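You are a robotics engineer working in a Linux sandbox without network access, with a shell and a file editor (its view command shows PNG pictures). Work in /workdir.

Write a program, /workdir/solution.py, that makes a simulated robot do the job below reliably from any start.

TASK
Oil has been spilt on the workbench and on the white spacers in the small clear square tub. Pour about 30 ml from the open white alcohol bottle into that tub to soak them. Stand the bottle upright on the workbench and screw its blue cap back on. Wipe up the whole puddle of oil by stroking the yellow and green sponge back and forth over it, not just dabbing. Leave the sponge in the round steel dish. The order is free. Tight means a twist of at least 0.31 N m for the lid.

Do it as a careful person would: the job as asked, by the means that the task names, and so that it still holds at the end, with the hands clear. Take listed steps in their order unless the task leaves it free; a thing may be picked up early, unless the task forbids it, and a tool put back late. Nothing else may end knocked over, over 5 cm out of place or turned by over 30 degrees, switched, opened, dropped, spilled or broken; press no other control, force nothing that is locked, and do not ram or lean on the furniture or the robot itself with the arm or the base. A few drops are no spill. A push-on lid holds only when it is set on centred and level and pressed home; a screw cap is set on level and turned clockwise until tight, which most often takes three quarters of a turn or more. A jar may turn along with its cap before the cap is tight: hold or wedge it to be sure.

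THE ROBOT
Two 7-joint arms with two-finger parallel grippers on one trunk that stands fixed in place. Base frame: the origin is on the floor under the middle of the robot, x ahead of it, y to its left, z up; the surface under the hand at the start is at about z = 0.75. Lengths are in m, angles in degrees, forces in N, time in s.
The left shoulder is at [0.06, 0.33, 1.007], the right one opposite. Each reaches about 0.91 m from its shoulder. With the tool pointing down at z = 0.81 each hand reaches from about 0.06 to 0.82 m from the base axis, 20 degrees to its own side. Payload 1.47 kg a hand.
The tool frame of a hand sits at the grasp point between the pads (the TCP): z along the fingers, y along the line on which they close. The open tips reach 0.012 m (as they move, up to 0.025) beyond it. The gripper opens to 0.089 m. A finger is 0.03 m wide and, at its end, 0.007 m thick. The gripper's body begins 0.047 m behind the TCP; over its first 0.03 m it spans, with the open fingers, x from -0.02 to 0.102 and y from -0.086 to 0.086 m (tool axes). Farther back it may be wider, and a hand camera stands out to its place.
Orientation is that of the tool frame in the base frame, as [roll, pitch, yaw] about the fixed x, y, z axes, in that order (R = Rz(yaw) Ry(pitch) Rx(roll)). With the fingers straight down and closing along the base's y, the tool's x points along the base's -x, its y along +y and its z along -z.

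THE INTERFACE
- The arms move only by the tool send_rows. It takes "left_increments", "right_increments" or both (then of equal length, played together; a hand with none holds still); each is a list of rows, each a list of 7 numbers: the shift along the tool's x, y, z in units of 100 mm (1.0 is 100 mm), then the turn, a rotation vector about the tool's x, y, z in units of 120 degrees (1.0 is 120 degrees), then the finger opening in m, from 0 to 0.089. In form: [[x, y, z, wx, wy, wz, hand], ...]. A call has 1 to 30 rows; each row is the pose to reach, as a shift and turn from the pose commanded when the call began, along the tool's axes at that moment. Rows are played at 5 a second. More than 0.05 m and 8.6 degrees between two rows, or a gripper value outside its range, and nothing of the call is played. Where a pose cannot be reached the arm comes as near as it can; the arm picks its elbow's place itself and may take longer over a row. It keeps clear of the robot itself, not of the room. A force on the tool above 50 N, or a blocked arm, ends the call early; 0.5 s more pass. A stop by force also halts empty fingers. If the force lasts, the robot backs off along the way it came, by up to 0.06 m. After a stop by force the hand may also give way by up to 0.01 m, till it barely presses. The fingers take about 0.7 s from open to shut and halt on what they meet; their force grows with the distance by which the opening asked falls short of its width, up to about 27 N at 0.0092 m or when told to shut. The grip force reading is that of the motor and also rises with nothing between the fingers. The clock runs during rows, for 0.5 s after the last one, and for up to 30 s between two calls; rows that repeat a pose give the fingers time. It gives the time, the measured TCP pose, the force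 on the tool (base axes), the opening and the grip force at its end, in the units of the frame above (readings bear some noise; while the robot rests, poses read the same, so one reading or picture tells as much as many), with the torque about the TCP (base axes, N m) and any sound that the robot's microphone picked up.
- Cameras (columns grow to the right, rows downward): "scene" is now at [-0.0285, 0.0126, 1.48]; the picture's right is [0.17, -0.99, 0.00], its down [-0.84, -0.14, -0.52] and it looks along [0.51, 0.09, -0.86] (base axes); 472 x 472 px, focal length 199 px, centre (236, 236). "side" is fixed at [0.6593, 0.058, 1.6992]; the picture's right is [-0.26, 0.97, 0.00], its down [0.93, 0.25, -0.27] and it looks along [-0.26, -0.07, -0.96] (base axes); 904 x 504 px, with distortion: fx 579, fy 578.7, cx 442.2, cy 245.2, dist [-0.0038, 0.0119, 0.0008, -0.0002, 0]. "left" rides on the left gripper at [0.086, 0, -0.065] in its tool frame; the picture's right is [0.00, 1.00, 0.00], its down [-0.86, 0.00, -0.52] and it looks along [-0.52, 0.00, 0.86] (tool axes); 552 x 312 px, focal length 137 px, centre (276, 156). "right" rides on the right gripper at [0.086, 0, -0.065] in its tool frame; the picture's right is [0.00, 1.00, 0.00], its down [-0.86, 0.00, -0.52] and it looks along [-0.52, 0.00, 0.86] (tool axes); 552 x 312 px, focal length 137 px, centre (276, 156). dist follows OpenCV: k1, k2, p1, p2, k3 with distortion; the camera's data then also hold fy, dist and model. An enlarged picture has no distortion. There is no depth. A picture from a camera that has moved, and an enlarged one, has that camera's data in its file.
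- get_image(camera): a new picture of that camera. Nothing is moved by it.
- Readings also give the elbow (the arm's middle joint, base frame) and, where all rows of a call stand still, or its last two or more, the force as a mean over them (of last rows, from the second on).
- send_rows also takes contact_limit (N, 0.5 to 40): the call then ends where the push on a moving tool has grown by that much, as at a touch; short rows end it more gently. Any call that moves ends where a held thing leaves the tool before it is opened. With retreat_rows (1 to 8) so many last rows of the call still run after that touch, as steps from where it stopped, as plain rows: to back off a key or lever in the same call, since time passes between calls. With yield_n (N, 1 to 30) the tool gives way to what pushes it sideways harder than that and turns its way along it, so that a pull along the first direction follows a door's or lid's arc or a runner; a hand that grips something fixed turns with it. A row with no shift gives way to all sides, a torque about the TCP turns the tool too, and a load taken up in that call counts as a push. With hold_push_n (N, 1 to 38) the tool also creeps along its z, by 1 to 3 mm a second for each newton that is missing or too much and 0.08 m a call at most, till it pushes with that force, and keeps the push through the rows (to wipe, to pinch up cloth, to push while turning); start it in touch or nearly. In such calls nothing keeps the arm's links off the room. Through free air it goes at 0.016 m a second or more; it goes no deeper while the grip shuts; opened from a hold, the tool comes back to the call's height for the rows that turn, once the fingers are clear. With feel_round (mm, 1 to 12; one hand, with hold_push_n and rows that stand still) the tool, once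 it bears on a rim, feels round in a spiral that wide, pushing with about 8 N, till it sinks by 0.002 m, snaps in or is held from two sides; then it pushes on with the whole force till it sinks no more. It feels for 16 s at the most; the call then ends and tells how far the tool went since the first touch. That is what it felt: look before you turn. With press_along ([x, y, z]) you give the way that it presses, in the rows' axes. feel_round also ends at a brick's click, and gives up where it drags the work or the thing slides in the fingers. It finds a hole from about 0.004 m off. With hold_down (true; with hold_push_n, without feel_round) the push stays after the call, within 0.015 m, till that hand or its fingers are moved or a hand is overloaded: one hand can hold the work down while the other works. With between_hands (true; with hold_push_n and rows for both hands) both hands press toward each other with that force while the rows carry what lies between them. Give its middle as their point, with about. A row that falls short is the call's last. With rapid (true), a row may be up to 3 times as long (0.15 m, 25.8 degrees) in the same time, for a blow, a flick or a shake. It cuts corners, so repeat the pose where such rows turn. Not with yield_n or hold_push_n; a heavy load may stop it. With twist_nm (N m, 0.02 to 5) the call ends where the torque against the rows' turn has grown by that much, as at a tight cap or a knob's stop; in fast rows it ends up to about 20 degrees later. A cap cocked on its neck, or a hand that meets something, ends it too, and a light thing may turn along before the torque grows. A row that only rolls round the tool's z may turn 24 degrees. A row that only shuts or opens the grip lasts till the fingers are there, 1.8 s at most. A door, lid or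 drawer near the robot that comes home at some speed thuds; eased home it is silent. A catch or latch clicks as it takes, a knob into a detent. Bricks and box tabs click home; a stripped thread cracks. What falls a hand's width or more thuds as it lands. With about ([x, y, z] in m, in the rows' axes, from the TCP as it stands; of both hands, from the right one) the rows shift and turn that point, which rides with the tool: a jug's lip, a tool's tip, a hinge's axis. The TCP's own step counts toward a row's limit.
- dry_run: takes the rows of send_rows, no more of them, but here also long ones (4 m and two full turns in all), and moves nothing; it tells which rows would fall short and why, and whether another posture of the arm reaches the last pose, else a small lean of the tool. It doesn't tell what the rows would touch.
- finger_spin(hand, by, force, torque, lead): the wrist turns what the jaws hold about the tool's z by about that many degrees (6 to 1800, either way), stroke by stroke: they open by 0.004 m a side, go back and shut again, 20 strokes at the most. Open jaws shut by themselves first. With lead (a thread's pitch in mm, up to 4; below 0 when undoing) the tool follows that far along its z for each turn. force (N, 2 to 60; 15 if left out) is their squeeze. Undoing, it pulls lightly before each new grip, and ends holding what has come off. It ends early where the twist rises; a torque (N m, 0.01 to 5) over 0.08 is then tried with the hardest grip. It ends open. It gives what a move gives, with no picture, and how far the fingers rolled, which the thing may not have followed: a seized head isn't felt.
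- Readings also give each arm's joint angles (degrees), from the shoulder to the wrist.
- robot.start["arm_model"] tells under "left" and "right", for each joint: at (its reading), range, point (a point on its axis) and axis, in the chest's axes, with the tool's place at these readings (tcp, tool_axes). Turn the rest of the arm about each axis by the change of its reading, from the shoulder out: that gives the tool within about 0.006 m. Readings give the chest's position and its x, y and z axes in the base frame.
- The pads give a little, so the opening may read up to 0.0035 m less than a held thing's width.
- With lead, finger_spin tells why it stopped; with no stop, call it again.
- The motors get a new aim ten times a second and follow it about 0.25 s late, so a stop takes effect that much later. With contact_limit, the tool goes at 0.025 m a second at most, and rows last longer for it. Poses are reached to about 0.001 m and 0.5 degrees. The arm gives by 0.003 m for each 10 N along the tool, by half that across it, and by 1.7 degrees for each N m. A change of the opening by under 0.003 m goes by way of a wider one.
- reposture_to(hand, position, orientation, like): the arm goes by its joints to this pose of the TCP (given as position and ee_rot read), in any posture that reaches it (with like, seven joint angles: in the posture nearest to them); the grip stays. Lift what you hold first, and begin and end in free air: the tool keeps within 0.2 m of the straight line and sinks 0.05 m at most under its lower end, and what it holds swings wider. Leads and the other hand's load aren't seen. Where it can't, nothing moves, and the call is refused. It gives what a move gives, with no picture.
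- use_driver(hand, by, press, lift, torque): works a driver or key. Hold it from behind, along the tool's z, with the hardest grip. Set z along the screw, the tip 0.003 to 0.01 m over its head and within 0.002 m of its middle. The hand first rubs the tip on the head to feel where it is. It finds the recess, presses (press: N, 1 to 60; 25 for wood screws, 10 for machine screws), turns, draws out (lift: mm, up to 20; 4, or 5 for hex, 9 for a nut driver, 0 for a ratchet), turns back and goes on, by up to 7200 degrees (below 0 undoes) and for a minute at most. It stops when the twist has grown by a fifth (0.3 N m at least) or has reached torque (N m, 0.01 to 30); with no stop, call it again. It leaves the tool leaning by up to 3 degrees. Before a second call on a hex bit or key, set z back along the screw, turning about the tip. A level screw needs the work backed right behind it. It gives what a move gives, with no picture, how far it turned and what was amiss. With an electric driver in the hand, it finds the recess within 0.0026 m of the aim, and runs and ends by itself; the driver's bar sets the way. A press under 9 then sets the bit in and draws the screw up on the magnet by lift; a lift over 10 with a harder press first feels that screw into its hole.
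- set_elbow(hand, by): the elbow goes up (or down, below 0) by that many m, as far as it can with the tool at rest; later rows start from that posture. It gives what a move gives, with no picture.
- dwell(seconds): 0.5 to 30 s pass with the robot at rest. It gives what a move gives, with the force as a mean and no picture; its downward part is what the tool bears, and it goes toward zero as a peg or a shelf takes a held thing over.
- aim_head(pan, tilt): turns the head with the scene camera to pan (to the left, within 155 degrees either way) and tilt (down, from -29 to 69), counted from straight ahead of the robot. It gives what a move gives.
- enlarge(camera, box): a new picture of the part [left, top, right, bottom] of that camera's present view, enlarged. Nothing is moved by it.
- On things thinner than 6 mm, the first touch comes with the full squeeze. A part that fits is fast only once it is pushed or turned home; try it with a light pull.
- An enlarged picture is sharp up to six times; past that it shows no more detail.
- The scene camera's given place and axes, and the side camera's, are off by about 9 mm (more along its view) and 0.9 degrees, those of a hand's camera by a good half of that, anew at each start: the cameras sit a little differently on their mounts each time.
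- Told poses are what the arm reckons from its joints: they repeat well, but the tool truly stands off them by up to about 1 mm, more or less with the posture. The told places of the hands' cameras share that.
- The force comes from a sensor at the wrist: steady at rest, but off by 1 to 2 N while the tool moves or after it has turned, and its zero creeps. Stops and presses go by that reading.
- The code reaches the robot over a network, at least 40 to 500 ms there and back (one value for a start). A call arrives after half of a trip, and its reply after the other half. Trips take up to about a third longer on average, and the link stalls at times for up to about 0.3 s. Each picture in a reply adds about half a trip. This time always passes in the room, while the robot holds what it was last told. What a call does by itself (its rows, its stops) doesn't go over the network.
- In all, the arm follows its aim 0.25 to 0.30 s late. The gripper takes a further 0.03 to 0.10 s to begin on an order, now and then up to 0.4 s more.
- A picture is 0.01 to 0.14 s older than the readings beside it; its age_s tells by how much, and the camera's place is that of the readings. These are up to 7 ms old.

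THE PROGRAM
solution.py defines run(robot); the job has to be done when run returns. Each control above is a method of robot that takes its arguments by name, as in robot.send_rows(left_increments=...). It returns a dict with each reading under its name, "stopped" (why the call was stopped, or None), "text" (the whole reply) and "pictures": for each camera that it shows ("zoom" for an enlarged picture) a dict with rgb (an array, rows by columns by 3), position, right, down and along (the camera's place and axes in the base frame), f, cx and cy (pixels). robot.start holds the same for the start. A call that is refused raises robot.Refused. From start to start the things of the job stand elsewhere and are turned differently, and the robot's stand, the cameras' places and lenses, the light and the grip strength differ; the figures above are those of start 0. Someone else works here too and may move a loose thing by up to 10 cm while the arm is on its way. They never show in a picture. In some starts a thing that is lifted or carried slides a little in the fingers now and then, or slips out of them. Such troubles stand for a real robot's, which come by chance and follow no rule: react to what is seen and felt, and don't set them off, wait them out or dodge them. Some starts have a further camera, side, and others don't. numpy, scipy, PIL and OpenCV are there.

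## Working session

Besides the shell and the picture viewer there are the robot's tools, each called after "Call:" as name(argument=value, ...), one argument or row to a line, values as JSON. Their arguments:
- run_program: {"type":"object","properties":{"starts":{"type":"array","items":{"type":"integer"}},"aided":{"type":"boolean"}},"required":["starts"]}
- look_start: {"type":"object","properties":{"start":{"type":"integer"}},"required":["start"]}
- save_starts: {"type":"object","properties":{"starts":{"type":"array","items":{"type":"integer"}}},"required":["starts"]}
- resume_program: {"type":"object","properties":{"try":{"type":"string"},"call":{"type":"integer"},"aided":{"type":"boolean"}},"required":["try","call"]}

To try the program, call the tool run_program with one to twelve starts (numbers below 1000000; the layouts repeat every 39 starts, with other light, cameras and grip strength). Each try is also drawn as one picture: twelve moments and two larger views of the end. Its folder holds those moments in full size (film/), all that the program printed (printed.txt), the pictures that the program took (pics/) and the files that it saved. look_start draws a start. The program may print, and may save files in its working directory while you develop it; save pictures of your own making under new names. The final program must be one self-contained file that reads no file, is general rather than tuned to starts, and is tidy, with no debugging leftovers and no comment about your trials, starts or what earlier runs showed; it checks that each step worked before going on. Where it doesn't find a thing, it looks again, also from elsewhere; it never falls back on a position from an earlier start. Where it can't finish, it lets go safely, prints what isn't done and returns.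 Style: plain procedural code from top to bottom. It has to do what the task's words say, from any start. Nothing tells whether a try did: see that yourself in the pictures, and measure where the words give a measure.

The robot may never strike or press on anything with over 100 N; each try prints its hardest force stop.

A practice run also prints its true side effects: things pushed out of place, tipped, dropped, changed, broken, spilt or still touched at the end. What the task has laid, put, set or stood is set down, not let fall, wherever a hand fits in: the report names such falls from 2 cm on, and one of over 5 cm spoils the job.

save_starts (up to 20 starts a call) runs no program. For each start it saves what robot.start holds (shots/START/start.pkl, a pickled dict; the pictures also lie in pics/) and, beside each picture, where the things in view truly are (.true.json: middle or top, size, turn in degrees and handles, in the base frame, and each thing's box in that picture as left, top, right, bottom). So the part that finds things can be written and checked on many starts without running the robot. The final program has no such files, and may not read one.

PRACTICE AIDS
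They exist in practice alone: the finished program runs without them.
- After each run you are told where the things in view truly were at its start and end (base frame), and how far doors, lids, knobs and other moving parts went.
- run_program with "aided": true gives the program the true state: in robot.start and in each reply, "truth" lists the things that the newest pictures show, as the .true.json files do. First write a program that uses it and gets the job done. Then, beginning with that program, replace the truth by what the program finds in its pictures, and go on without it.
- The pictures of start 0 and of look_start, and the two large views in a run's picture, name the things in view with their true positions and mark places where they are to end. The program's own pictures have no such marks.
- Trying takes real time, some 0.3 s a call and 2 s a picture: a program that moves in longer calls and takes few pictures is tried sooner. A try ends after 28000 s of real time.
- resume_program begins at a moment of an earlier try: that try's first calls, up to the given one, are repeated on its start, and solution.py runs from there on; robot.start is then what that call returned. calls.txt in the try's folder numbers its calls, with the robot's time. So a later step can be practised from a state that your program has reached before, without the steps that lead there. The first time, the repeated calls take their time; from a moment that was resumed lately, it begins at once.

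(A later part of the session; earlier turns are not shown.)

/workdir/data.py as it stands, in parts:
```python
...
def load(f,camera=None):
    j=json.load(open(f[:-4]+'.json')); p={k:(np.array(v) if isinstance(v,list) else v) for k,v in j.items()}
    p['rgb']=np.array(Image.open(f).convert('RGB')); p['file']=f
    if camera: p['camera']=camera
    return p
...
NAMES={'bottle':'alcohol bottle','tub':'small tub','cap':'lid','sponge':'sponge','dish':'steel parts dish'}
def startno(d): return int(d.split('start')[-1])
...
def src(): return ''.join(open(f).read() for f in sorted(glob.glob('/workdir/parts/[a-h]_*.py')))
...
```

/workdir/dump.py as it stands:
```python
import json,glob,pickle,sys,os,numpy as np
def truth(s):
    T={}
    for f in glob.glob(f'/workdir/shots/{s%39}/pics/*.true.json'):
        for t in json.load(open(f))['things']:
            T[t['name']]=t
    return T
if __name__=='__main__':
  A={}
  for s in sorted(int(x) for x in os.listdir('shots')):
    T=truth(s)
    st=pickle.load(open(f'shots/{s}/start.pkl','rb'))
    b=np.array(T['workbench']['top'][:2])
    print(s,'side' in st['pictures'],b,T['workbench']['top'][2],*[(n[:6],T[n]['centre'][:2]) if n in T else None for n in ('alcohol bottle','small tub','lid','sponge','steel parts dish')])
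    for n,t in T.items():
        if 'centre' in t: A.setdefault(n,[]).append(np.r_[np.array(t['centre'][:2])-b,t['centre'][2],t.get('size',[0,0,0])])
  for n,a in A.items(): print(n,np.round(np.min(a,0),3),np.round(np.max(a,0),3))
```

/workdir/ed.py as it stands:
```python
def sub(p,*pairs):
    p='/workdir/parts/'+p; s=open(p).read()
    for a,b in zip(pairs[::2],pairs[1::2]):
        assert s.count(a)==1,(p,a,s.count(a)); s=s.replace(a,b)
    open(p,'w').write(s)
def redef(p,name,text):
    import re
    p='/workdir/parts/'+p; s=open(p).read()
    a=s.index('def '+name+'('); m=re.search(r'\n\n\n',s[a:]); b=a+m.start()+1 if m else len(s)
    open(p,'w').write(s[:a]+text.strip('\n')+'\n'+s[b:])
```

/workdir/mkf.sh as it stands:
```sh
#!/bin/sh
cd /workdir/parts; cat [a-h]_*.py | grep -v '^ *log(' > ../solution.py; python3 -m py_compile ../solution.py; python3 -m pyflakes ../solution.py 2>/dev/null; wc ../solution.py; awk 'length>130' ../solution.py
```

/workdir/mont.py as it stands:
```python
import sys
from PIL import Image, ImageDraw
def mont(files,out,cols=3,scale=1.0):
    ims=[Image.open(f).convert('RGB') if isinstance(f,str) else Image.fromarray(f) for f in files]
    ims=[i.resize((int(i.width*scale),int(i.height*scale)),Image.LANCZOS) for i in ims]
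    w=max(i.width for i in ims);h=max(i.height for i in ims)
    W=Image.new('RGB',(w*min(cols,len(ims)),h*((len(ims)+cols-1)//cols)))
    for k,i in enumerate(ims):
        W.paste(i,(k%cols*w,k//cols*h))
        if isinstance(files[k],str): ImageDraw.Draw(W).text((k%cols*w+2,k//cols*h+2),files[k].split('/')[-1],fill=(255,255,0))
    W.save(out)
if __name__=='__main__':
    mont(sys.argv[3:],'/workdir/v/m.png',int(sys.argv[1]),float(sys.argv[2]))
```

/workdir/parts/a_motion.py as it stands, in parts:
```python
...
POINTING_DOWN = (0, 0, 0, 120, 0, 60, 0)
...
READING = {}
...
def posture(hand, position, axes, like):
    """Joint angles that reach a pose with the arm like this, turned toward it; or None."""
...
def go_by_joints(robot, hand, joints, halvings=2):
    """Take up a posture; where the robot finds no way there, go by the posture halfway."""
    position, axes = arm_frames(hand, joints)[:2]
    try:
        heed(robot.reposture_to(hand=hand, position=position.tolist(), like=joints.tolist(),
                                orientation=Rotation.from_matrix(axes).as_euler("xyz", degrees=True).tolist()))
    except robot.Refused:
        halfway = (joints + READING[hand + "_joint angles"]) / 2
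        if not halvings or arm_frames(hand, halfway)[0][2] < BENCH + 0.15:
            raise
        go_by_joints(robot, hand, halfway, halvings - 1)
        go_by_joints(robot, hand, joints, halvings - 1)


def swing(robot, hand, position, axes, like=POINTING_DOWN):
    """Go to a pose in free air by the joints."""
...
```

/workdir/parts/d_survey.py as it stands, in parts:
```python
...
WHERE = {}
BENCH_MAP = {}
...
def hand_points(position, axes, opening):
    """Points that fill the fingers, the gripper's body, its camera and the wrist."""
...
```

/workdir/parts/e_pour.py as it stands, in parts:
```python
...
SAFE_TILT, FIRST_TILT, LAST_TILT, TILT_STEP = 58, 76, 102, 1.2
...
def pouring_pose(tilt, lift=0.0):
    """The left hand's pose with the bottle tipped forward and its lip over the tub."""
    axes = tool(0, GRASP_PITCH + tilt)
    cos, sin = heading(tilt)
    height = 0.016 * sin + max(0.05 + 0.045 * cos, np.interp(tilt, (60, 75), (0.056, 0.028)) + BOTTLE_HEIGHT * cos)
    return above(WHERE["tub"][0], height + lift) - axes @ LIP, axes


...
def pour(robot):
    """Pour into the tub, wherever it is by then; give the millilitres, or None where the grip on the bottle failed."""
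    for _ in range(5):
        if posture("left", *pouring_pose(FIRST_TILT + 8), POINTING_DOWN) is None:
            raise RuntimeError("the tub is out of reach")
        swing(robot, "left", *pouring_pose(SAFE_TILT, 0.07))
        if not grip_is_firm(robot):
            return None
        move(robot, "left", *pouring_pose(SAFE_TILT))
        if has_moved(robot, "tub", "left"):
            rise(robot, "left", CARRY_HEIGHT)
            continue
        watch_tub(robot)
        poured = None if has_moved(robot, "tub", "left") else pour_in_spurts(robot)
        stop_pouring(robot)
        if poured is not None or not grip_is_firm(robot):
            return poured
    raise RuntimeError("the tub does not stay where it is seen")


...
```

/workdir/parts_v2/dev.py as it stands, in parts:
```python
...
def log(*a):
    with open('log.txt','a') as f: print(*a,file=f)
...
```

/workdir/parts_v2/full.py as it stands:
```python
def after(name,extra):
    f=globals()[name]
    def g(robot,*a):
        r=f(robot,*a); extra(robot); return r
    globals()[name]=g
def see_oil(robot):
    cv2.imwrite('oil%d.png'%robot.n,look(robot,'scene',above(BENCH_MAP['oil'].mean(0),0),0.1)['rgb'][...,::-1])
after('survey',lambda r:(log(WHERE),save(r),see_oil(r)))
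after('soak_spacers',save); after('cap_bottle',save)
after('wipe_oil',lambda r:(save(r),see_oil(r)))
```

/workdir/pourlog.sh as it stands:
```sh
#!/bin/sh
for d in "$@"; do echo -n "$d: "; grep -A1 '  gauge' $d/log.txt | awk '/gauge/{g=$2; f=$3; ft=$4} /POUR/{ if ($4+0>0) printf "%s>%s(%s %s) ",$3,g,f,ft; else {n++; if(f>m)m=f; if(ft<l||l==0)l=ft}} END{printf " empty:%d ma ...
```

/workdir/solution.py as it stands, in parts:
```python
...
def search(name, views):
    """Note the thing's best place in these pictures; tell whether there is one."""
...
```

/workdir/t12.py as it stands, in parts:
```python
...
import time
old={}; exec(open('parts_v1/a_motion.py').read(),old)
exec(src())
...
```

Call:
run_program(
  starts=[2880,4011,4130,4257],
)

```text
start 2880: the program ran to its end; ended at 395 s after 192 calls; force stops 2, the hardest at 50 N; side effects: none; picture: runs/041_start2880/film.png
truly, at the start (base frame, m): alcohol bottle middle [0.477, 0.264, 0.824], turned -165.0 degrees; small tub middle [0.625, 0.391, 0.771], turned 20.0 degrees; workbench top [0.82, -0.2, 0.75], turned -90.0 degrees; sponge middle [0.497, -0.408, 0.766]; steel parts dish middle [0.641, -0.349, 0.765], turned 179.0 degrees; lid middle [0.51, -0.01, 0.758], turned -90.0 degrees; bench scale tare button middle [0.724, 0.03, 0.769], slid to -0.0 (shut 0.0, open 0.002)
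truly, at the end (base frame, m): alcohol bottle middle [0.535, 0.211, 0.824], turned 176.0 degrees; small tub middle [0.625, 0.391, 0.771], turned 20.0 degrees; workbench top [0.82, -0.2, 0.75], turned -90.0 degrees; sponge middle [0.643, -0.351, 0.778]; steel parts dish middle [0.642, -0.351, 0.765], turned 179.0 degrees; lid middle [0.535, 0.211, 0.894], turned 36.0 degrees; checker button middle [0.732, 0.222, 0.768], slid to -0.0 (shut 0.0, open 0.002); pack checker middle [0.766, 0.222, 0.769], turned -90.0 degrees; wire offcut middle [0.764, -0.276, 0.751], turned -33.0 degrees; wire offcut middle [0.735, -0.36, 0.751], turned -69.0 degrees; charger switch middle [0.792, 0.313, 0.772], slid to 0.0 (shut 0.0, open 0.01); bench scale tare button middle [0.724, 0.03, 0.769], slid to -0.0 (shut 0.0, open 0.002); green motor driver board middle [0.8, -0.355, 0.775], turned -90.0 degrees
truly, parts that move: bench scale tare button slides from 0 (shut) to 2 (open) mm: -0 at the start, -0 to -0 on the way, -0 at the end; sprung jaw of the board holder slides from 0 (shut) to 14 (open) mm: 3.8 at the start, 3.8 to 3.8 on the way, 3.8 at the end; checker button slides from 0 (shut) to 2 (open) mm: -0 at the start, -0 to -0 on the way, -0 at the end; charger switch slides from 0 (shut) to 10 (open) mm: 0 at the start, 0 to 0 on the way, 0 at the end; top drawer unit drawer slides from 0 (shut) to 455 (open) mm: 0 at the start, 0 to 0 on the way, 0 at the end; rotary tool switch slides from 0 (shut) to 10 (open) mm: 0 at the start, 0 to 0 on the way, 0 at the end; sanding drum turns from 0 (shut) to 360 (open) degrees: -0 at the start, -0 to -0 on the way, -0 at the end

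start 4011: the program ran to its end; ended at 487 s after 222 calls; force stops 0; side effects: none; picture: runs/041_start4011/film.png
truly, at the start (base frame, m): alcohol bottle middle [0.477, 0.264, 0.824], turned -165.0 degrees; small tub middle [0.625, 0.391, 0.771], turned 20.0 degrees; workbench top [0.82, -0.2, 0.75], turned -90.0 degrees; sponge middle [0.497, -0.408, 0.766]; steel parts dish middle [0.641, -0.349, 0.765], turned 179.0 degrees; lid middle [0.51, -0.01, 0.758], turned -90.0 degrees
truly, at the end (base frame, m): alcohol bottle middle [0.531, 0.211, 0.824], turned -177.0 degrees; small tub middle [0.625, 0.391, 0.771], turned 20.0 degrees; workbench top [0.82, -0.2, 0.75], turned -90.0 degrees; sponge middle [0.642, -0.347, 0.78]; steel parts dish middle [0.641, -0.348, 0.765], turned 179.0 degrees; lid middle [0.531, 0.211, 0.894], turned 34.0 degrees; checker button middle [0.732, 0.222, 0.768], slid to -0.0 (shut 0.0, open 0.002); pack checker middle [0.766, 0.222, 0.769], turned -90.0 degrees; wire offcut middle [0.764, -0.276, 0.751], turned -33.0 degrees; wire offcut middle [0.735, -0.36, 0.751], turned -69.0 degrees; charger switch middle [0.792, 0.313, 0.772], slid to 0.0 (shut 0.0, open 0.01); bench scale tare button middle [0.724, 0.03, 0.769], slid to -0.0 (shut 0.0, open 0.002); green motor driver board middle [0.8, -0.355, 0.775], turned -90.0 degrees
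truly, parts that move: sprung jaw of the board holder slides from 0 (shut) to 14 (open) mm: 3.8 at the start, 3.8 to 3.8 on the way, 3.8 at the end; bench scale tare button slides from 0 (shut) to 2 (open) mm: -0 at the start, -0 to -0 on the way, -0 at the end; rotary tool switch slides from 0 (shut) to 10 (open) mm: 0 at the start, 0 to 0 on the way, 0 at the end; checker button slides from 0 (shut) to 2 (open) mm: -0 at the start, -0 to -0 on the way, -0 at the end; charger switch slides from 0 (shut) to 10 (open) mm: 0 at the start, 0 to 0 on the way, 0 at the end; top drawer unit drawer slides from 0 (shut) to 455 (open) mm: 0 at the start, 0 to 0 on the way, 0 at the end; sanding drum turns from 0 (shut) to 360 (open) degrees: -0 at the start, -0 to -0 on the way, -0 at the end

start 4130: the program ran to its end; ended at 412 s after 198 calls; force stops 0; side effects: none; picture: runs/041_start4130/film.png
truly, at the start (base frame, m): alcohol bottle middle [0.464, 0.188, 0.824], turned 36.0 degrees; small tub middle [0.44, 0.357, 0.771], turned -161.0 degrees; workbench top [0.67, -0.1, 0.75], turned -90.0 degrees; sponge middle [0.362, -0.25, 0.766]; steel parts dish middle [0.492, -0.267, 0.765], turned 12.0 degrees; lid middle [0.36, 0.09, 0.758], turned -90.0 degrees; nylon spacer middle [0.441, 0.355, 0.76], turned -161.0 degrees; nylon spacer middle [0.425, 0.364, 0.76], turned -161.0 degrees; nylon spacer middle [0.447, 0.372, 0.76], turned -161.0 degrees; checker button middle [0.582, 0.322, 0.768], slid to -0.0 (shut 0.0, open 0.002); bench scale tare button middle [0.574, 0.13, 0.769], slid to -0.0 (shut 0.0, open 0.002); pack checker middle [0.616, 0.322, 0.769], turned -90.0 degrees; iron cord middle [0.667, -0.01, 0.757]
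truly, at the end (base frame, m): alcohol bottle middle [0.483, 0.236, 0.824], turned 41.0 degrees; small tub middle [0.44, 0.357, 0.771], turned -161.0 degrees; workbench top [0.67, -0.1, 0.75], turned -90.0 degrees; sponge middle [0.494, -0.267, 0.778]; steel parts dish middle [0.492, -0.268, 0.765], turned 12.0 degrees; lid middle [0.483, 0.236, 0.894], turned 37.0 degrees; checker button middle [0.582, 0.322, 0.768], slid to -0.0 (shut 0.0, open 0.002); green motor driver board middle [0.65, -0.255, 0.775], turned -90.0 degrees; bench scale tare button middle [0.574, 0.13, 0.769], slid to -0.0 (shut 0.0, open 0.002); wire offcut middle [0.585, -0.26, 0.751], turned -69.0 degrees; sprung jaw of the board holder middle [0.65, -0.293, 0.769], slid to 0.0038 (shut 0.0, open 0.014); pack checker middle [0.616, 0.322, 0.769], turned -90.0 degrees; board holder middle [0.65, -0.255, 0.763], turned -90.0 degrees; wire offcut middle [0.614, -0.176, 0.751], turned -33.0 degrees; bench scale middle [0.66, 0.185, 0.759], turned -90.0 degrees; nylon spacer middle [0.441, 0.355, 0.76], turned -161.0 degrees
truly, parts that move: checker button slides from 0 (shut) to 2 (open) mm: -0 at the start, -0 to -0 on the way, -0 at the end; bench scale tare button slides from 0 (shut) to 2 (open) mm: -0 at the start, -0 to -0 on the way, -0 at the end; sprung jaw of the board holder slides from 0 (shut) to 14 (open) mm: 3.8 at the start, 3.8 to 3.8 on the way, 3.8 at the end; rotary tool switch slides from 0 (shut) to 10 (open) mm: 0 at the start, 0 to 0 on the way, 0 at the end; charger switch slides from 0 (shut) to 10 (open) mm: 0 at the start, 0 to 0 on the way, 0 at the end; top drawer unit drawer slides from 0 (shut) to 455 (open) mm: 0 at the start, 0 to 0 on the way, 0 at the end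; heat dial turns from 0 (shut) to 180 (open) degrees: 0 at the start, 0 to 0 on the way, 0 at the end; brass wool slides from 0 (shut) to 10 (open) mm: -0 at the start, -0 to -0 on the way, -0 at the end

start 4257: the program ran to its end; ended at 403 s after 203 calls; force stops 0; side effects: none; picture: runs/041_start4257/film.png
truly, at the start (base frame, m): alcohol bottle middle [0.689, -0.048, 0.824], turned 69.0 degrees; small tub middle [0.616, 0.136, 0.771], turned 158.0 degrees; workbench top [0.82, -0.2, 0.75], turned -90.0 degrees; sponge middle [0.553, -0.432, 0.766]; steel parts dish middle [0.525, -0.245, 0.765], turned 126.0 degrees; lid middle [0.51, -0.01, 0.758], turned -90.0 degrees; nylon spacer middle [0.632, 0.142, 0.76], turned 158.0 degrees
truly, at the end (base frame, m): alcohol bottle middle [0.518, 0.224, 0.824], turned 81.0 degrees; small tub middle [0.616, 0.136, 0.771], turned 158.0 degrees; workbench top [0.82, -0.2, 0.75], turned -90.0 degrees; sponge middle [0.527, -0.244, 0.778]; steel parts dish middle [0.525, -0.244, 0.765], turned 126.0 degrees; lid middle [0.518, 0.224, 0.894], turned 31.0 degrees; nylon spacer middle [0.632, 0.142, 0.76], turned 158.0 degrees; checker button middle [0.732, 0.222, 0.768], slid to -0.0 (shut 0.0, open 0.002); pack checker middle [0.766, 0.222, 0.769], turned -90.0 degrees; charger switch middle [0.792, 0.313, 0.772], slid to 0.0 (shut 0.0, open 0.01); bench scale tare button middle [0.724, 0.03, 0.769], slid to -0.0 (shut 0.0, open 0.002); green motor driver board middle [0.8, -0.355, 0.775], turned -90.0 degrees
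truly, parts that move: sprung jaw of the board holder slides from 0 (shut) to 14 (open) mm: 3.8 at the start, 3.8 to 3.8 on the way, 3.8 at the end; bench scale tare button slides from 0 (shut) to 2 (open) mm: -0 at the start, -0 to -0 on the way, -0 at the end; rotary tool switch slides from 0 (shut) to 10 (open) mm: 0 at the start, 0 to 0 on the way, 0 at the end; checker button slides from 0 (shut) to 2 (open) mm: -0 at the start, -0 to -0 on the way, -0 at the end; charger switch slides from 0 (shut) to 10 (open) mm: 0 at the start, 0 to 0 on the way, 0 at the end; soldering station switch slides from 0 (shut) to 10 (open) mm: 0 at the start, 0 to 0 on the way, 0 at the end; heat dial turns from 0 (shut) to 180 (open) degrees: 0 at the start, 0 to 0 on the way, 0 at the end; top drawer unit drawer slides from 0 (shut) to 455 (open) mm: 0 at the start, 0 to 0 on the way, 0 at the end
```

```bash
cd /workdir; ./pourlog.sh runs/041_*; cat runs/041_*/printed.txt; grep -n "fresh_views\|FALSIFIED" runs/041_start2880/log.txt; grep -n -i "force\b\|above\|blocked" runs/041_start2880/log.txt | cut -c1-330
```

```text
runs/041_start2880: 86.8>20.9(0.055 0.148) 87.9>31.3(0.057 0.147)  empty:9 max 0.007 foot 0.124
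runs/041_start4011: 85.6>16.7(0.071 0.147) 86.8>27.2(0.071 0.148) 86.6>32.7(0.072 0.147)  empty:8 max 0.008 foot 0.124
runs/041_start4130: 85.6>21.2(0.065 0.146) 86.6>31.7(0.064 0.146)  empty:8 max 0.014 foot 0.129
runs/041_start4257: 85.6>18.4(0.058 0.148) 86.8>27.8(0.061 0.148)  empty:8 max 0.006 foot 0.126
33:FALSIFIED bottle [0.0087 0.0659]
53:FALSIFIED tub [0.0261 0.09  ]
185:FALSIFIED cap [-0.0243 -0.061 ]
211:FALSIFIED bottle [0.0635 0.0389]
273:FALSIFIED sponge [0.0165 0.0967]
352:FALSIFIED dish [-0.0235  0.0351]
58:#34 repos  t 71.5 L [0.6074, 0.4438, 0.938] [178, -1, -2] F [1.5, -3.1, -1.4] Mz -0.16 w 53.6 26.4 q [-12, 17, 0, 99, 1, 62, -14]  stopped (left hand): the force on the tool passed its limit at 50 N (the readings are from after the stop); th 
62:#36 send_  t 73.2 L [0.6042, 0.4453, 0.9186] [-180, 0, -2] F [0.1, -0.3, -2.8] Mz 0.0 w 53.6 27.1 q [-12, 18, 0, 101, 0, 60, -13]  stopped in row 3 (left hand): the force on the tool passed its limit at 50 N (the readings are from after the  
178:#89 send_ {'contact_limit': 3} t 169.4 L [0.5328, 0.2128, 0.8308] [-180, -55, 6] F [-0.1, 0.1, 0.1] Mz -0.02 w 52.8 25.4 q [16, 27, 17, 149, 43, -56, -10]  stopped in row 19 (left hand): the force on the tool changed by as much as was asked; the commanded pose now l 
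240:#117 send_ {'contact_limit': 3} t 215.4 L [0.5349, 0.211, 0.9165] [-180, 0, 141] F [-0.1, 0.2, 0.1] Mz 0.01 w 29.1 27.2 q [12, 6, 1, 117, 0, 55, 155]  stopped in row 16 (left hand): the force on the tool changed by as much as was asked; the commanded pose now l 
```

```bash
cd /workdir; sed -n 50,78p runs/041_start2880/log.txt | cut -c1-250; python3 - <<'EOF'
from data import *
import pickle,glob
for n in range(39):
    T=truth(n); t=T[NAMES['tub']]['centre']; w=[v for k,v in T.items() if k=='workbench'][0]
    print(n,np.round(t[:2],3),np.round(w.get('top',w.get('centre'))[:2],2),'tub->bench end %.3f'%(w.get('top',w.get('centre'))[1]+0.7-t[1]),end=' | ')
S=pickle.load(open(sorted(glob.glob('runs/041_start2880/state*.pkl'))[0],'rb')); print(S['BENCH_MAP']['wall'])
EOF
```

```text
#29 enlarge {'camera': 'left', 'box': [0, 0, 552, 312]}
  MOUTH 0.36/0.20 [0.  0.5 5.5]
== pick_bottle -> None
FALSIFIED tub [0.0261 0.09  ]
#30 reposture_to REFUSED it found no way there; nothing moved
#31 reposture_to REFUSED it found no way there; nothing moved
#32 repos  t 68.2 L [0.5795, 0.204, 0.9354] [161, -43, 18] F [-0.4, -0.4, -1.7] Mz 0.03 w 53.6 26.8 q [0, 3, 27, 140, 58, -16, -27]   
#33 repos  t 69.6 L [0.6403, 0.2157, 0.9427] [159, -33, 7] F [-0.2, 0.1, -1.7] Mz 0.01 w 53.6 26.4 q [-1, 8, 13, 125, 40, 12, -24]   
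#34 repos  t 71.5 L [0.6074, 0.4438, 0.938] [178, -1, -2] F [1.5, -3.1, -1.4] Mz -0.16 w 53.6 26.4 q [-12, 17, 0, 99, 1, 62, -14]  stopped (left hand): the force on the tool passed its limit at 50 N (the readings are from after the stop); th 
    >> stops so far: 1, the hardest at 50 N
#35 enlarge {'camera': 'left', 'box': [0, 0, 552, 312]}
  MOUTH 0.34/0.18 [0.  0.5 4. ]
#36 send_  t 73.2 L [0.6042, 0.4453, 0.9186] [-180, 0, -2] F [0.1, -0.3, -2.8] Mz 0.0 w 53.6 27.1 q [-12, 18, 0, 101, 0, 60, -13]  stopped in row 3 (left hand): the force on the tool passed its limit at 50 N (the readings are from after the  
    >> stops so far: 2, the hardest at 50 N
#37 enlarge {'camera': 'left', 'box': [146, 50, 349, 165]}
  spot tub left 0.02 None
#38 enlarge {'camera': 'left', 'box': [3, 0, 492, 276]}
  spot tub left 0.13 0.58 [0.6252 0.3913] 20
#39 send_  t 75.9 L [0.6047, 0.4452, 0.9414] [-180, 0, -2] F [0.0, -2.7, -3.0] Mz -0.01 w 53.6 26.9 q [-12, 17, 0, 99, 0, 63, -13]   
    >> stops so far: 2, the hardest at 50 N
#40 repos  t 76.9 L [0.5617, 0.3912, 0.9413] [180, 3, 0] F [-0.3, -0.3, -2.0] Mz 0.0 w 53.6 27.7 q [-8, 10, 1, 108, 0, 64, -6]   
    >> stops so far: 2, the hardest at 50 N
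#41 enlarge {'camera': 'left', 'box': [0, 0, 552, 312]}
  MOUTH 0.34/0.20 [-0.5  0.5  5.5]
#42 send_  t 78.7 L [0.5616, 0.3915, 0.8715] [180, 3, 0] F [-0.3, 0.0, -1.7] Mz 0.01 w 53.6 26.6 q [-8, 15, 1, 113, 0, 53, -6]   
    >> stops so far: 2, the hardest at 50 N
#43 enlarge {'camera': 'left', 'box': [132, 15, 419, 177]}
  spot tub left 0.02 0.60 [0.6256 0.3913] 20
#44 repos  t 82.5 R [0.5409, 0.167, 0.9101] [180, -60, 64] F [-0.3, -2.3, 0.0] Mz 0.08 w 88.9 0.1 q [28, 37, 4, 106, -56, -31, 32]   
0 [0.604 0.246] [ 0.82 -0.1 ] tub->bench end 0.354 | 1 [0.51  0.184] [ 0.77 -0.2 ] tub->bench end 0.316 | 2 [0.591 0.52 ] [ 0.82 -0.05] tub->bench end 0.130 | 3 [0.53 0.27] [ 0.77 -0.1 ] tub->bench end 0.330 | 4 [0.435 0.432] [ 0.72 -0.15] tub->bench end 0.118 | 5 [0.426 0.398] [ 0.77 -0.1 ] tub->bench end 0.202 | 6 [0.616 0.136] [ 0.82 -0.2 ] tub->bench end 0.364 | 7 [0.58 0.32] [ 0.82 -0.05] tub->bench end 0.330 | 8 [0.626 0.328] [ 0.82 -0.15] tub->bench end 0.222 | 9 [0.521 0.322] [ 0.82 -0.05] tub->bench end 0.328 | 10 [0.58 0.32] [ 0.82 -0.05] tub->bench end 0.330 | 11 [0.377 0.351] [ 0.72 -0.15] tub->bench end 0.199 | 12 [0.612 0.339] [ 0.82 -0.2 ] tub->bench end 0.161 | 13 [0.455 0.249] [ 0.67 -0.15] tub->bench end 0.301 | 14 [0.537 0.509] [ 0.82 -0.1 ] tub->bench end 0.091 | 15 [0.398 0.176] [ 0.72 -0.2 ] tub->bench end 0.324 | 16 [0.611 0.394] [ 0.82 -0.1 ] tub->bench end 0.206 | 17 [0.48 0.17] [ 0.72 -0.2 ] tub->bench end 0.330 | 18 [0.479 0.225] [ 0.82 -0.2 ] tub->bench end 0.275 | 19 [0.567 0.351] [ 0.82 -0.15] tub->bench end 0.199 | 20 [0.556 0.468] [ 0.77 -0.1 ] tub->bench end 0.132 | 21 [0.48 0.22] [ 0.72 -0.15] tub->bench end 0.330 | 22 [0.53 0.22] [ 0.77 -0.15] tub->bench end 0.330 | 23 [0.447 0.376] [ 0.72 -0.15] tub->bench end 0.174 | 24 [0.536 0.396] [ 0.82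 -0.2 ] tub->bench end 0.104 | 25 [0.515 0.372] [ 0.72 -0.05] tub->bench end 0.278 | 26 [0.666 0.325] [ 0.87 -0.15] tub->bench end 0.225 | 27 [0.535 0.247] [ 0.72 -0.15] tub->bench end 0.303 | 28 [0.608 0.385] [ 0.77 -0.05] tub->bench end 0.265 | 29 [0.517 0.308] [ 0.72 -0.2 ] tub->bench end 0.192 | 30 [0.48 0.27] [ 0.72 -0.1 ] tub->bench end 0.330 | 31 [0.48 0.17] [ 0.72 -0.2 ] tub->bench end 0.330 | 32 [0.444 0.318] [ 0.67 -0.2 ] tub->bench end 0.182 | 33 [0.625 0.391] [ 0.82 -0.2 ] tub->bench end 0.109 | 34 [0.444 0.431] [ 0.77 -0.1 ] tub->bench end 0.169 | 35 [0.44  0.357] [ 0.67 -0.1 ] tub->bench end 0.243 | 36 [0.48 0.17] [ 0.72 -0.2 ] tub->bench end 0.330 | 37 [0.63 0.22] [ 0.87 -0.15] tub->bench end 0.330 | 38 [0.629 0.506] [ 0.82 -0.1 ] tub->bench end 0.094 | 0.518
```

View /workdir/runs/041_start2880/film.png

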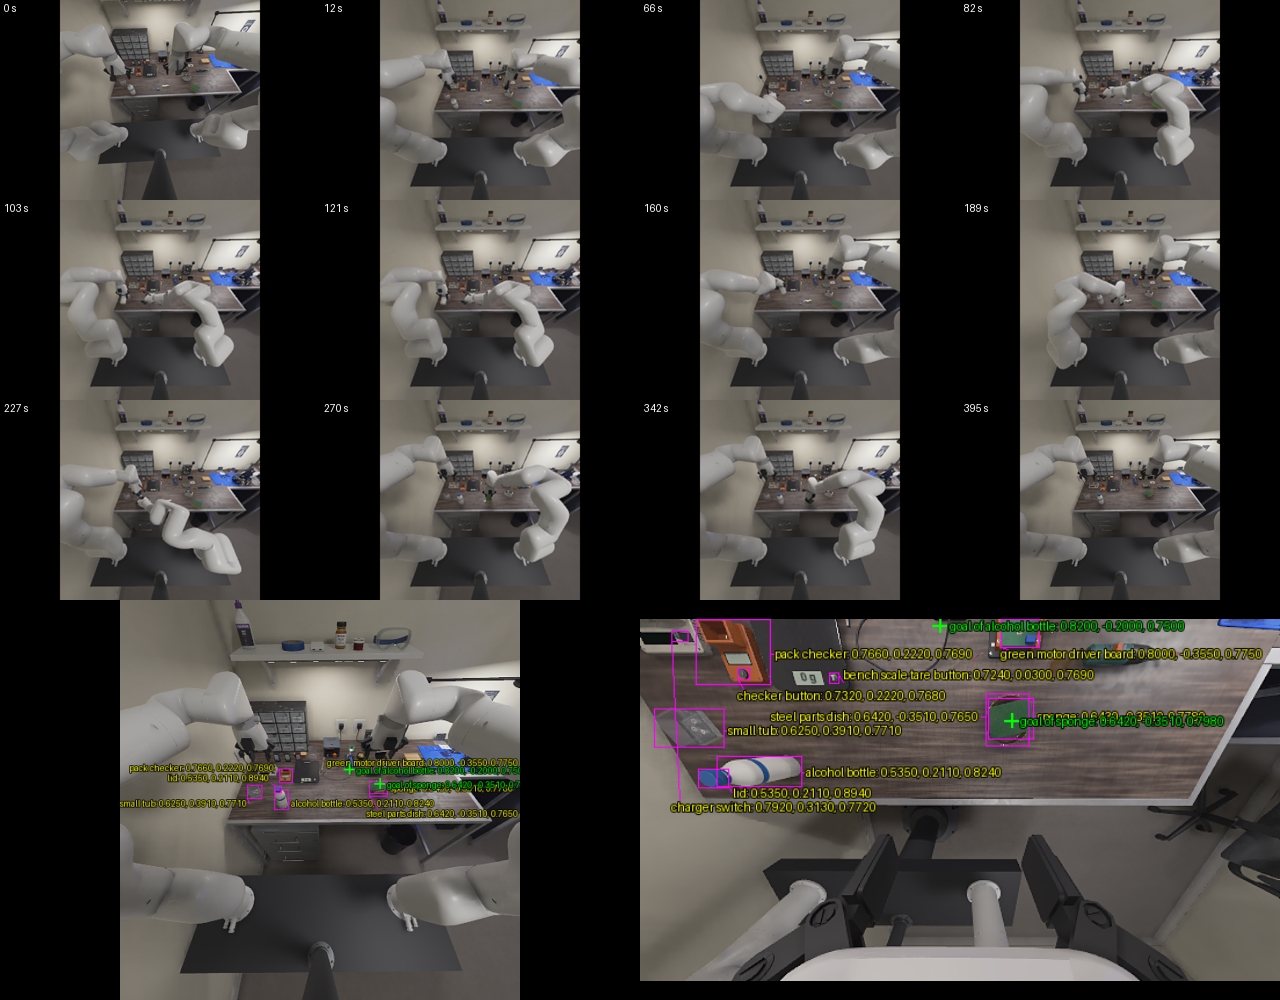

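```bash
cd /workdir; grep -h -o "stopped.*left the tool.*" runs/*/log.txt runs/*/calls.txt | cut -c1-250 | sort | uniq -c | head -5; cat > /tmp/e.py <<'EOF'
import sys; sys.path.insert(0,'/workdir')
from ed import *
sub('e_pour.py','''        if posture("left", *pouring_pose(FIRST_TILT + 8), POINTING_DOWN) is None:
''','''        tipped = pouring_pose(FIRST_TILT + 8)
        if posture("left", *tipped, POINTING_DOWN) is None or hand_points(*tipped, 0.07)[:, 1].max() > BENCH_MAP["wall"]:
''')
sub('a_motion.py','''        go_by_joints(robot, hand, joints, halvings - 1)
''','''        go_by_joints(robot, hand, joints, halvings - 1)
    if "passed its limit" in (READING["stopped"] or ""):
        raise RuntimeError(f"the {hand} hand met something on its way")
''')
EOF
python3 /tmp/e.py
cp parts/full.py parts/fulld.py; cat >> parts/fulld.py <<'EOF'
import inspect
_spot=spot; _seen={}
def spot(name,*a):
    st=[f.function for f in inspect.stack(0)]
    if st[1]=='has_moved':
        key=name,st[2]; _seen[key]=_seen.get(key,0)+1
        if _seen[key]<=4: log('BLIND',key); return None
    return _spot(name,*a)
EOF
./mk.sh fulld
```

```text
      1 stopped (left hand): the held thing left the tool; the commanded pose is now the measured one thud
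      1 stopped in row 10 (left hand): the held thing left the tool; the commanded pose is now the measured one 
      1 stopped in row 2 (right hand): the held thing left the tool; the commanded pose is now the measured one 
```

Call:
run_program(
  starts=[4382,4501,4634],
)

```text
start 4382: the program ran to its end; ended at 502 s after 287 calls; force stops 0; side effects: none; picture: runs/042_start4382/film.png
truly, at the start (base frame, m): alcohol bottle middle [0.571, 0.183, 0.824], turned -39.0 degrees; small tub middle [0.537, 0.509, 0.771], turned 13.0 degrees; workbench top [0.82, -0.1, 0.75], turned -90.0 degrees; sponge middle [0.547, -0.306, 0.766]; steel parts dish middle [0.685, -0.168, 0.765], turned -93.0 degrees; lid middle [0.51, 0.09, 0.758], turned -90.0 degrees
truly, at the end (base frame, m): alcohol bottle middle [0.532, 0.212, 0.824], turned -41.0 degrees; small tub middle [0.537, 0.509, 0.771], turned 13.0 degrees; workbench top [0.82, -0.1, 0.75], turned -90.0 degrees; sponge middle [0.686, -0.166, 0.78]; steel parts dish middle [0.685, -0.168, 0.765], turned -94.0 degrees; lid middle [0.532, 0.212, 0.894], turned 95.0 degrees; checker button middle [0.732, 0.322, 0.768], slid to -0.0 (shut 0.0, open 0.002); bench scale tare button middle [0.724, 0.13, 0.769], slid to -0.0 (shut 0.0, open 0.002); green motor driver board middle [0.8, -0.255, 0.775], turned -90.0 degrees; pack checker middle [0.766, 0.322, 0.769], turned -90.0 degrees; nylon spacer middle [0.528, 0.495, 0.76], turned 13.0 degrees; wire offcut middle [0.764, -0.176, 0.751], turned -33.0 degrees; nylon spacer middle [0.552, 0.5, 0.76], turned 13.0 degrees; sprung jaw of the board holder middle [0.8, -0.293, 0.769], slid to 0.0038 (shut 0.0, open 0.014); nylon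 spacer middle [0.537, 0.511, 0.76], turned 13.0 degrees; board holder middle [0.8, -0.255, 0.763], turned -90.0 degrees
truly, parts that move: sprung jaw of the board holder slides from 0 (shut) to 14 (open) mm: 3.8 at the start, 3.8 to 3.8 on the way, 3.8 at the end; rotary tool switch slides from 0 (shut) to 10 (open) mm: 0 at the start, 0 to 0 on the way, 0 at the end; checker button slides from 0 (shut) to 2 (open) mm: -0 at the start, -0 to -0 on the way, -0 at the end; bench scale tare button slides from 0 (shut) to 2 (open) mm: -0 at the start, -0 to -0 on the way, -0 at the end; charger switch slides from 0 (shut) to 10 (open) mm: 0 at the start, 0 to 0 on the way, 0 at the end; top drawer unit drawer slides from 0 (shut) to 455 (open) mm: 0 at the start, 0 to 0 on the way, 0 at the end; sanding drum turns from 0 (shut) to 360 (open) degrees: -0 at the start, -0 to -0 on the way, -0 at the end; brass wool slides from 0 (shut) to 10 (open) mm: -0 at the start, -0 to -0 on the way, -0 at the end

start 4501: the program ran to its end; ended at 595 s after 288 calls; force stops 0; side effects: none; picture: runs/042_start4501/film.png
truly, at the start (base frame, m): alcohol bottle middle [0.58, 0.248, 0.824], turned 94.0 degrees; small tub middle [0.611, 0.394, 0.771], turned 163.0 degrees; workbench top [0.82, -0.1, 0.75], turned -90.0 degrees; sponge middle [0.542, -0.271, 0.766]; steel parts dish middle [0.665, -0.107, 0.765], turned 91.0 degrees; nylon spacer middle [0.603, 0.409, 0.76], turned 163.0 degrees; nylon spacer middle [0.61, 0.392, 0.76], turned 163.0 degrees; nylon spacer middle [0.626, 0.402, 0.76], turned 163.0 degrees; lid middle [0.51, 0.09, 0.758], turned -90.0 degrees; checker button middle [0.732, 0.322, 0.768], slid to -0.0 (shut 0.0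, open 0.002)
truly, at the end (base frame, m): alcohol bottle middle [0.53, 0.212, 0.824], turned 88.0 degrees; small tub middle [0.611, 0.394, 0.771], turned 163.0 degrees; workbench top [0.82, -0.1, 0.75], turned -90.0 degrees; sponge middle [0.667, -0.106, 0.778]; steel parts dish middle [0.666, -0.107, 0.765], turned 92.0 degrees; lid middle [0.53, 0.212, 0.894], turned 96.0 degrees; nylon spacer middle [0.61, 0.392, 0.76], turned 163.0 degrees; nylon spacer middle [0.603, 0.409, 0.76], turned 163.0 degrees; nylon spacer middle [0.626, 0.402, 0.76], turned 163.0 degrees; checker button middle [0.732, 0.322, 0.768], slid to -0.0 (shut 0.0, open 0.002); bench scale tare button middle [0.724, 0.13, 0.769], slid to -0.0 (shut 0.0, open 0.002); pack checker middle [0.766, 0.322, 0.769], turned -90.0 degrees; green motor driver board middle [0.8, -0.255, 0.775], turned -90.0 degrees; sprung jaw of the board holder middle [0.8, -0.293, 0.769], slid to 0.0038 (shut 0.0, open 0.014); board holder middle [0.8, -0.255, 0.763], turned -90.0 degrees; rotary tool switch middle [0.766, -0.443, 0.79], slid to 0.0 (shut 0.0, open 0.01)
truly, parts that move: checker button slides from 0 (shut) to 2 (open) mm: -0 at the start, -0 to -0 on the way, -0 at the end; sprung jaw of the board holder slides from 0 (shut) to 14 (open) mm: 3.8 at the start, 3.8 to 3.8 on the way, 3.8 at the end; rotary tool switch slides from 0 (shut) to 10 (open) mm: 0 at the start, 0 to 0 on the way, 0 at the end; bench scale tare button slides from 0 (shut) to 2 (open) mm: -0 at the start, -0 to -0 on the way, -0 at the end; charger switch slides from 0 (shut) to 10 (open) mm: 0 at the start, 0 to 0 on the way, 0 at the end; top drawer unit drawer slides from 0 (shut) to 455 (open) mm: 0 at the start, 0 to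 0 on the way, 0 at the end; sanding drum turns from 0 (shut) to 360 (open) degrees: -0 at the start, -0 to -0 on the way, -0 at the end; heat dial turns from 0 (shut) to 180 (open) degrees: 0 at the start, 0 to 0 on the way, 0 at the end

start 4634: the program ran to its end; ended at 550 s after 293 calls; force stops 0; side effects: none; picture: runs/042_start4634/film.png
truly, at the start (base frame, m): alcohol bottle middle [0.503, -0.081, 0.824], turned -51.0 degrees; small tub middle [0.444, 0.318, 0.771], turned 96.0 degrees; workbench top [0.67, -0.2, 0.75], turned -90.0 degrees; sponge middle [0.379, -0.467, 0.766]; steel parts dish middle [0.54, -0.271, 0.765], turned 175.0 degrees; checker button middle [0.582, 0.222, 0.768], slid to -0.0 (shut 0.0, open 0.002); nylon spacer middle [0.457, 0.307, 0.76], turned 96.0 degrees; nylon spacer middle [0.442, 0.318, 0.76], turned 96.0 degrees; bench scale tare button middle [0.574, 0.03, 0.769], slid to -0.0 (shut 0.0, open 0.002); lid middle [0.36, -0.01, 0.758], turned -90.0 degrees; nylon spacer middle [0.455, 0.331, 0.76], turned 96.0 degrees; pack checker middle [0.616, 0.222, 0.769], turned -90.0 degrees; bench scale middle [0.66, 0.085, 0.759], turned -90.0 degrees; charger switch middle [0.642, 0.313, 0.772], slid to 0.0 (shut 0.0, open 0.01); pack charger middle [0.661, 0.35, 0.769], turned -90.0 degrees; battery pack middle [0.785, 0.15, 0.786], turned -83.0 degrees
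truly, at the end (base frame, m): alcohol bottle middle [0.499, 0.203, 0.824], turned -22.0 degrees; small tub middle [0.444, 0.318, 0.771], turned 96.0 degrees; workbench top [0.67, -0.2, 0.75], turned -90.0 degrees; sponge middle [0.542, -0.272, 0.778]; steel parts dish middle [0.541, -0.272, 0.765], turned 176.0 degrees; lid middle [0.499, 0.203, 0.894], turned -84.0 degrees; checker button middle [0.582, 0.222, 0.768], slid to -0.0 (shut 0.0, open 0.002); pack checker middle [0.616, 0.222, 0.769], turned -90.0 degrees; charger switch middle [0.642, 0.313, 0.772], slid to 0.0 (shut 0.0, open 0.01); nylon spacer middle [0.457, 0.307, 0.76], turned 96.0 degrees; nylon spacer middle [0.441, 0.318, 0.76], turned 96.0 degrees; nylon spacer middle [0.455, 0.331, 0.76], turned 96.0 degrees; wire offcut middle [0.614, -0.276, 0.751], turned -33.0 degrees; green motor driver board middle [0.65, -0.355, 0.775], turned -90.0 degrees; soldering iron middle [0.771, -0.22, 0.792], turned -90.0 degrees; board holder middle [0.65, -0.355, 0.763], turned -90.0 degrees
truly, parts that move: checker button slides from 0 (shut) to 2 (open) mm: -0 at the start, -0 to -0 on the way, -0 at the end; bench scale tare button slides from 0 (shut) to 2 (open) mm: -0 at the start, -0 to -0 on the way, -0 at the end; charger switch slides from 0 (shut) to 10 (open) mm: 0 at the start, 0 to 0 on the way, 0 at the end; sprung jaw of the board holder slides from 0 (shut) to 14 (open) mm: 3.8 at the start, 3.8 to 3.8 on the way, 3.8 at the end; heat dial turns from 0 (shut) to 180 (open) degrees: 0 at the start, 0 to 0 on the way, 0 at the end; top drawer unit drawer slides from 0 (shut) to 455 (open) mm: 0 at the start, 0 to 0 on the way, 0 at the end; rotary tool switch slides from 0 (shut) to 10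 (open) mm: 0 at the start, 0 to 0 on the way, 0 at the end; sanding drum turns from 0 (shut) to 360 (open) degrees: -0 at the start, -0 to -0 on the way, -0 at the end
```

```bash
cd /workdir; ./pourlog.sh runs/042_*; cat runs/042_*/printed.txt; for d in runs/042_*; do grep -E "BLIND|fresh_views|TWIST|INDISH|^== (seat|screw|steady|looks)" $d/log.txt | cut -c1-45 | uniq | sed 's/ -> <generator.*//; s/BLIND//' | tr '\n' ' '; echo; echo; done; python3 - <<'EOF'
from data import *
import pickle,glob
def log(*a): pass
exec(src())
out=[]
for d in sorted(glob.glob('runs/0[234]*_start*')):
    fs=sorted(glob.glob(d+'/state*.pkl'),key=lambda f:int(f.split('state')[1][:-4]))
    if not fs: continue
    S=pickle.load(open(fs[0],'rb'))
    if 'wall' not in S['BENCH_MAP']: continue
    T=truth(startno(d)%39); w=T['workbench']; w=w.get('top',w.get('centre'))[1]+0.7
    WHERE.update(S['WHERE'])
    out.append((S['BENCH_MAP']['wall']-w,S['BENCH_MAP']['wall']-hand_points(*pouring_pose(84),0.07)[:,1].max()))
print(np.round(1000*np.sort(out,axis=0).T).astype(int))
EOF
```

```text
runs/042_start4382: 85.6>18.1(0.067 0.147) 86.8>29.6(0.067 0.146)  empty:8 max 0.010 foot 0.119
runs/042_start4501: 85.6>16.0(0.056 0.132) 86.8>28.2(0.062 0.137)  empty:8 max 0.010 foot 0.119
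runs/042_start4634: 88.0>21.2(0.056 0.149) 89.0>32.4(0.063 0.150)  empty:10 max 0.013 foot 0.124
 ('bottle', 'pick_bottle') == fresh_views  ('tub', 'pour') == fresh_views  ('cap', 'pick_cap') == fresh_views  ('bottle', 'find_mouth') == fresh_views  ('bottle', 'steady_bottle') == fresh_views == steady_bottle -> False == steady_bottle -> True  ('bottle', 'seat_cap') == fresh_views == seat_cap -> True TWIST 0.05 turns 0.45 TWIST 0.48 turns 0.72 == screw_cap -> True == looks_capped -> True  ('sponge', 'pick_sponge') == fresh_views  ('dish', 'leave_sponge') == fresh_views INDISH 0.59 1.00 

 ('bottle', 'pick_bottle') == fresh_views  ('tub', 'pour') == fresh_views  ('cap', 'pick_cap') == fresh_views  ('bottle', 'find_mouth') == fresh_views  ('bottle', 'steady_bottle') == fresh_views == steady_bottle -> False == steady_bottle -> True  ('bottle', 'seat_cap') == fresh_views == seat_cap -> True TWIST 0.02 turns 0.45 TWIST 0.51 turns 0.71 == screw_cap -> True == looks_capped -> True  ('sponge', 'pick_sponge') == fresh_views  ('dish', 'leave_sponge') == fresh_views INDISH 0.70 1.00 

 ('bottle', 'pick_bottle') == fresh_views  ('tub', 'pour') == fresh_views  ('cap', 'pick_cap') == fresh_views  ('bottle', 'find_mouth') == fresh_views  ('bottle', 'steady_bottle') == fresh_views == steady_bottle -> False == steady_bottle -> True  ('bottle', 'seat_cap') == fresh_views == seat_cap -> True TWIST 0.03 turns 0.45 TWIST 0.46 turns 0.72 == screw_cap -> True == looks_capped -> True  ('sponge', 'pick_sponge') == fresh_views  ('dish', 'leave_sponge') == fresh_views INDISH 0.76 1.00 

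[[ 16  16  16  16  16  18  18  18  18  18  18  18  18  18  18  18  18  18  18  18  18  18  18  18  18  18  18  18  18  18  18  18  18  18  18  18  18  18  18  18  18  18  18  18  18  18  18  18  18
   18  18  20  20  20  20  20  20  20  20  20  20  22  22  22]
 [ 31  32  34  35  46  49  49  49  50  59  70  71  72  72 103 109 110 110 110 115 123 124 125 132 138 140 141 142 147 147 163 163 164 166 166 167 167 182 183 207 216 219 243 245 257 266 266 269 270
  270 271 271 271 271 271 271 271 271 272 272 272 295 303 306]]
```

```bash
cd /workdir; rm -rf parts_v3; cp -r parts parts_v3; ./mkf.sh; python3 - <<'EOF'
import ast,re,collections,glob
s=open('/workdir/solution.py').read(); t=ast.parse(s)
loads=collections.Counter(n.id for n in ast.walk(t) if isinstance(n,ast.Name) and isinstance(n.ctx,ast.Load))
for n in ast.walk(t):
    if isinstance(n,ast.FunctionDef):
        if not loads[n.name]: print('unused def',n.name)
        l=set(x.id for x in ast.walk(n) if isinstance(x,ast.Name) and isinstance(x.ctx,ast.Load))
        for x in ast.walk(n):
            if isinstance(x,ast.Name) and isinstance(x.ctx,ast.Store) and x.id not in l and x.id!='_': print('unused local',n.name,x.id)
        for a in n.args.args:
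            if a.arg not in l: print('unused arg',n.name,a.arg)
for n in t.body:
    if isinstance(n,ast.Assign):
        for x in ast.walk(n.targets[0]):
            if isinstance(x,ast.Name) and not loads[x.id]: print('unused const',x.id)
print([l for l in s.split('\n') if re.search(r'(?<!np\.)\blog\(|open\(|print\(|imwrite|pickle|truth',l)])
print([l for l in s.split('\n') if '#' in l and '-----' not in l])
c=collections.Counter(int(re.search(r'start(\d+)',d)[1])%39 for d in glob.glob('/workdir/runs/0[234]*_start*') if int(d.split('/')[-1][:3])>=28)
print(sorted(range(39),key=lambda k:c[k]),sorted(c[k] for k in range(39)))
EOF
```

```text
 1143  6163 51664 ../solution.py
unused local outline_fits fit
unused local outline_fits fit
unused def run
['        print(f"Not done: {what} ({trouble}).")']
["# Each thing's outlines, the top one first: height, half length, half width, corner radius.", '    warnings.simplefilter("ignore", RuntimeWarning)  # what lies outside a picture is marked as not a number']
[7, 10, 13, 17, 18, 19, 23, 24, 25, 27, 28, 29, 1, 3, 4, 5, 9, 11, 12, 14, 15, 16, 20, 21, 22, 30, 31, 36, 38, 6, 8, 26, 32, 35, 37, 2, 33, 34, 0] [0, 0, 0, 0, 0, 0, 0, 0, 0, 0, 0, 0, 1, 1, 1, 1, 1, 1, 1, 1, 1, 1, 1, 1, 1, 1, 1, 1, 1, 2, 2, 2, 2, 2, 2, 3, 4, 4, 7]
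```

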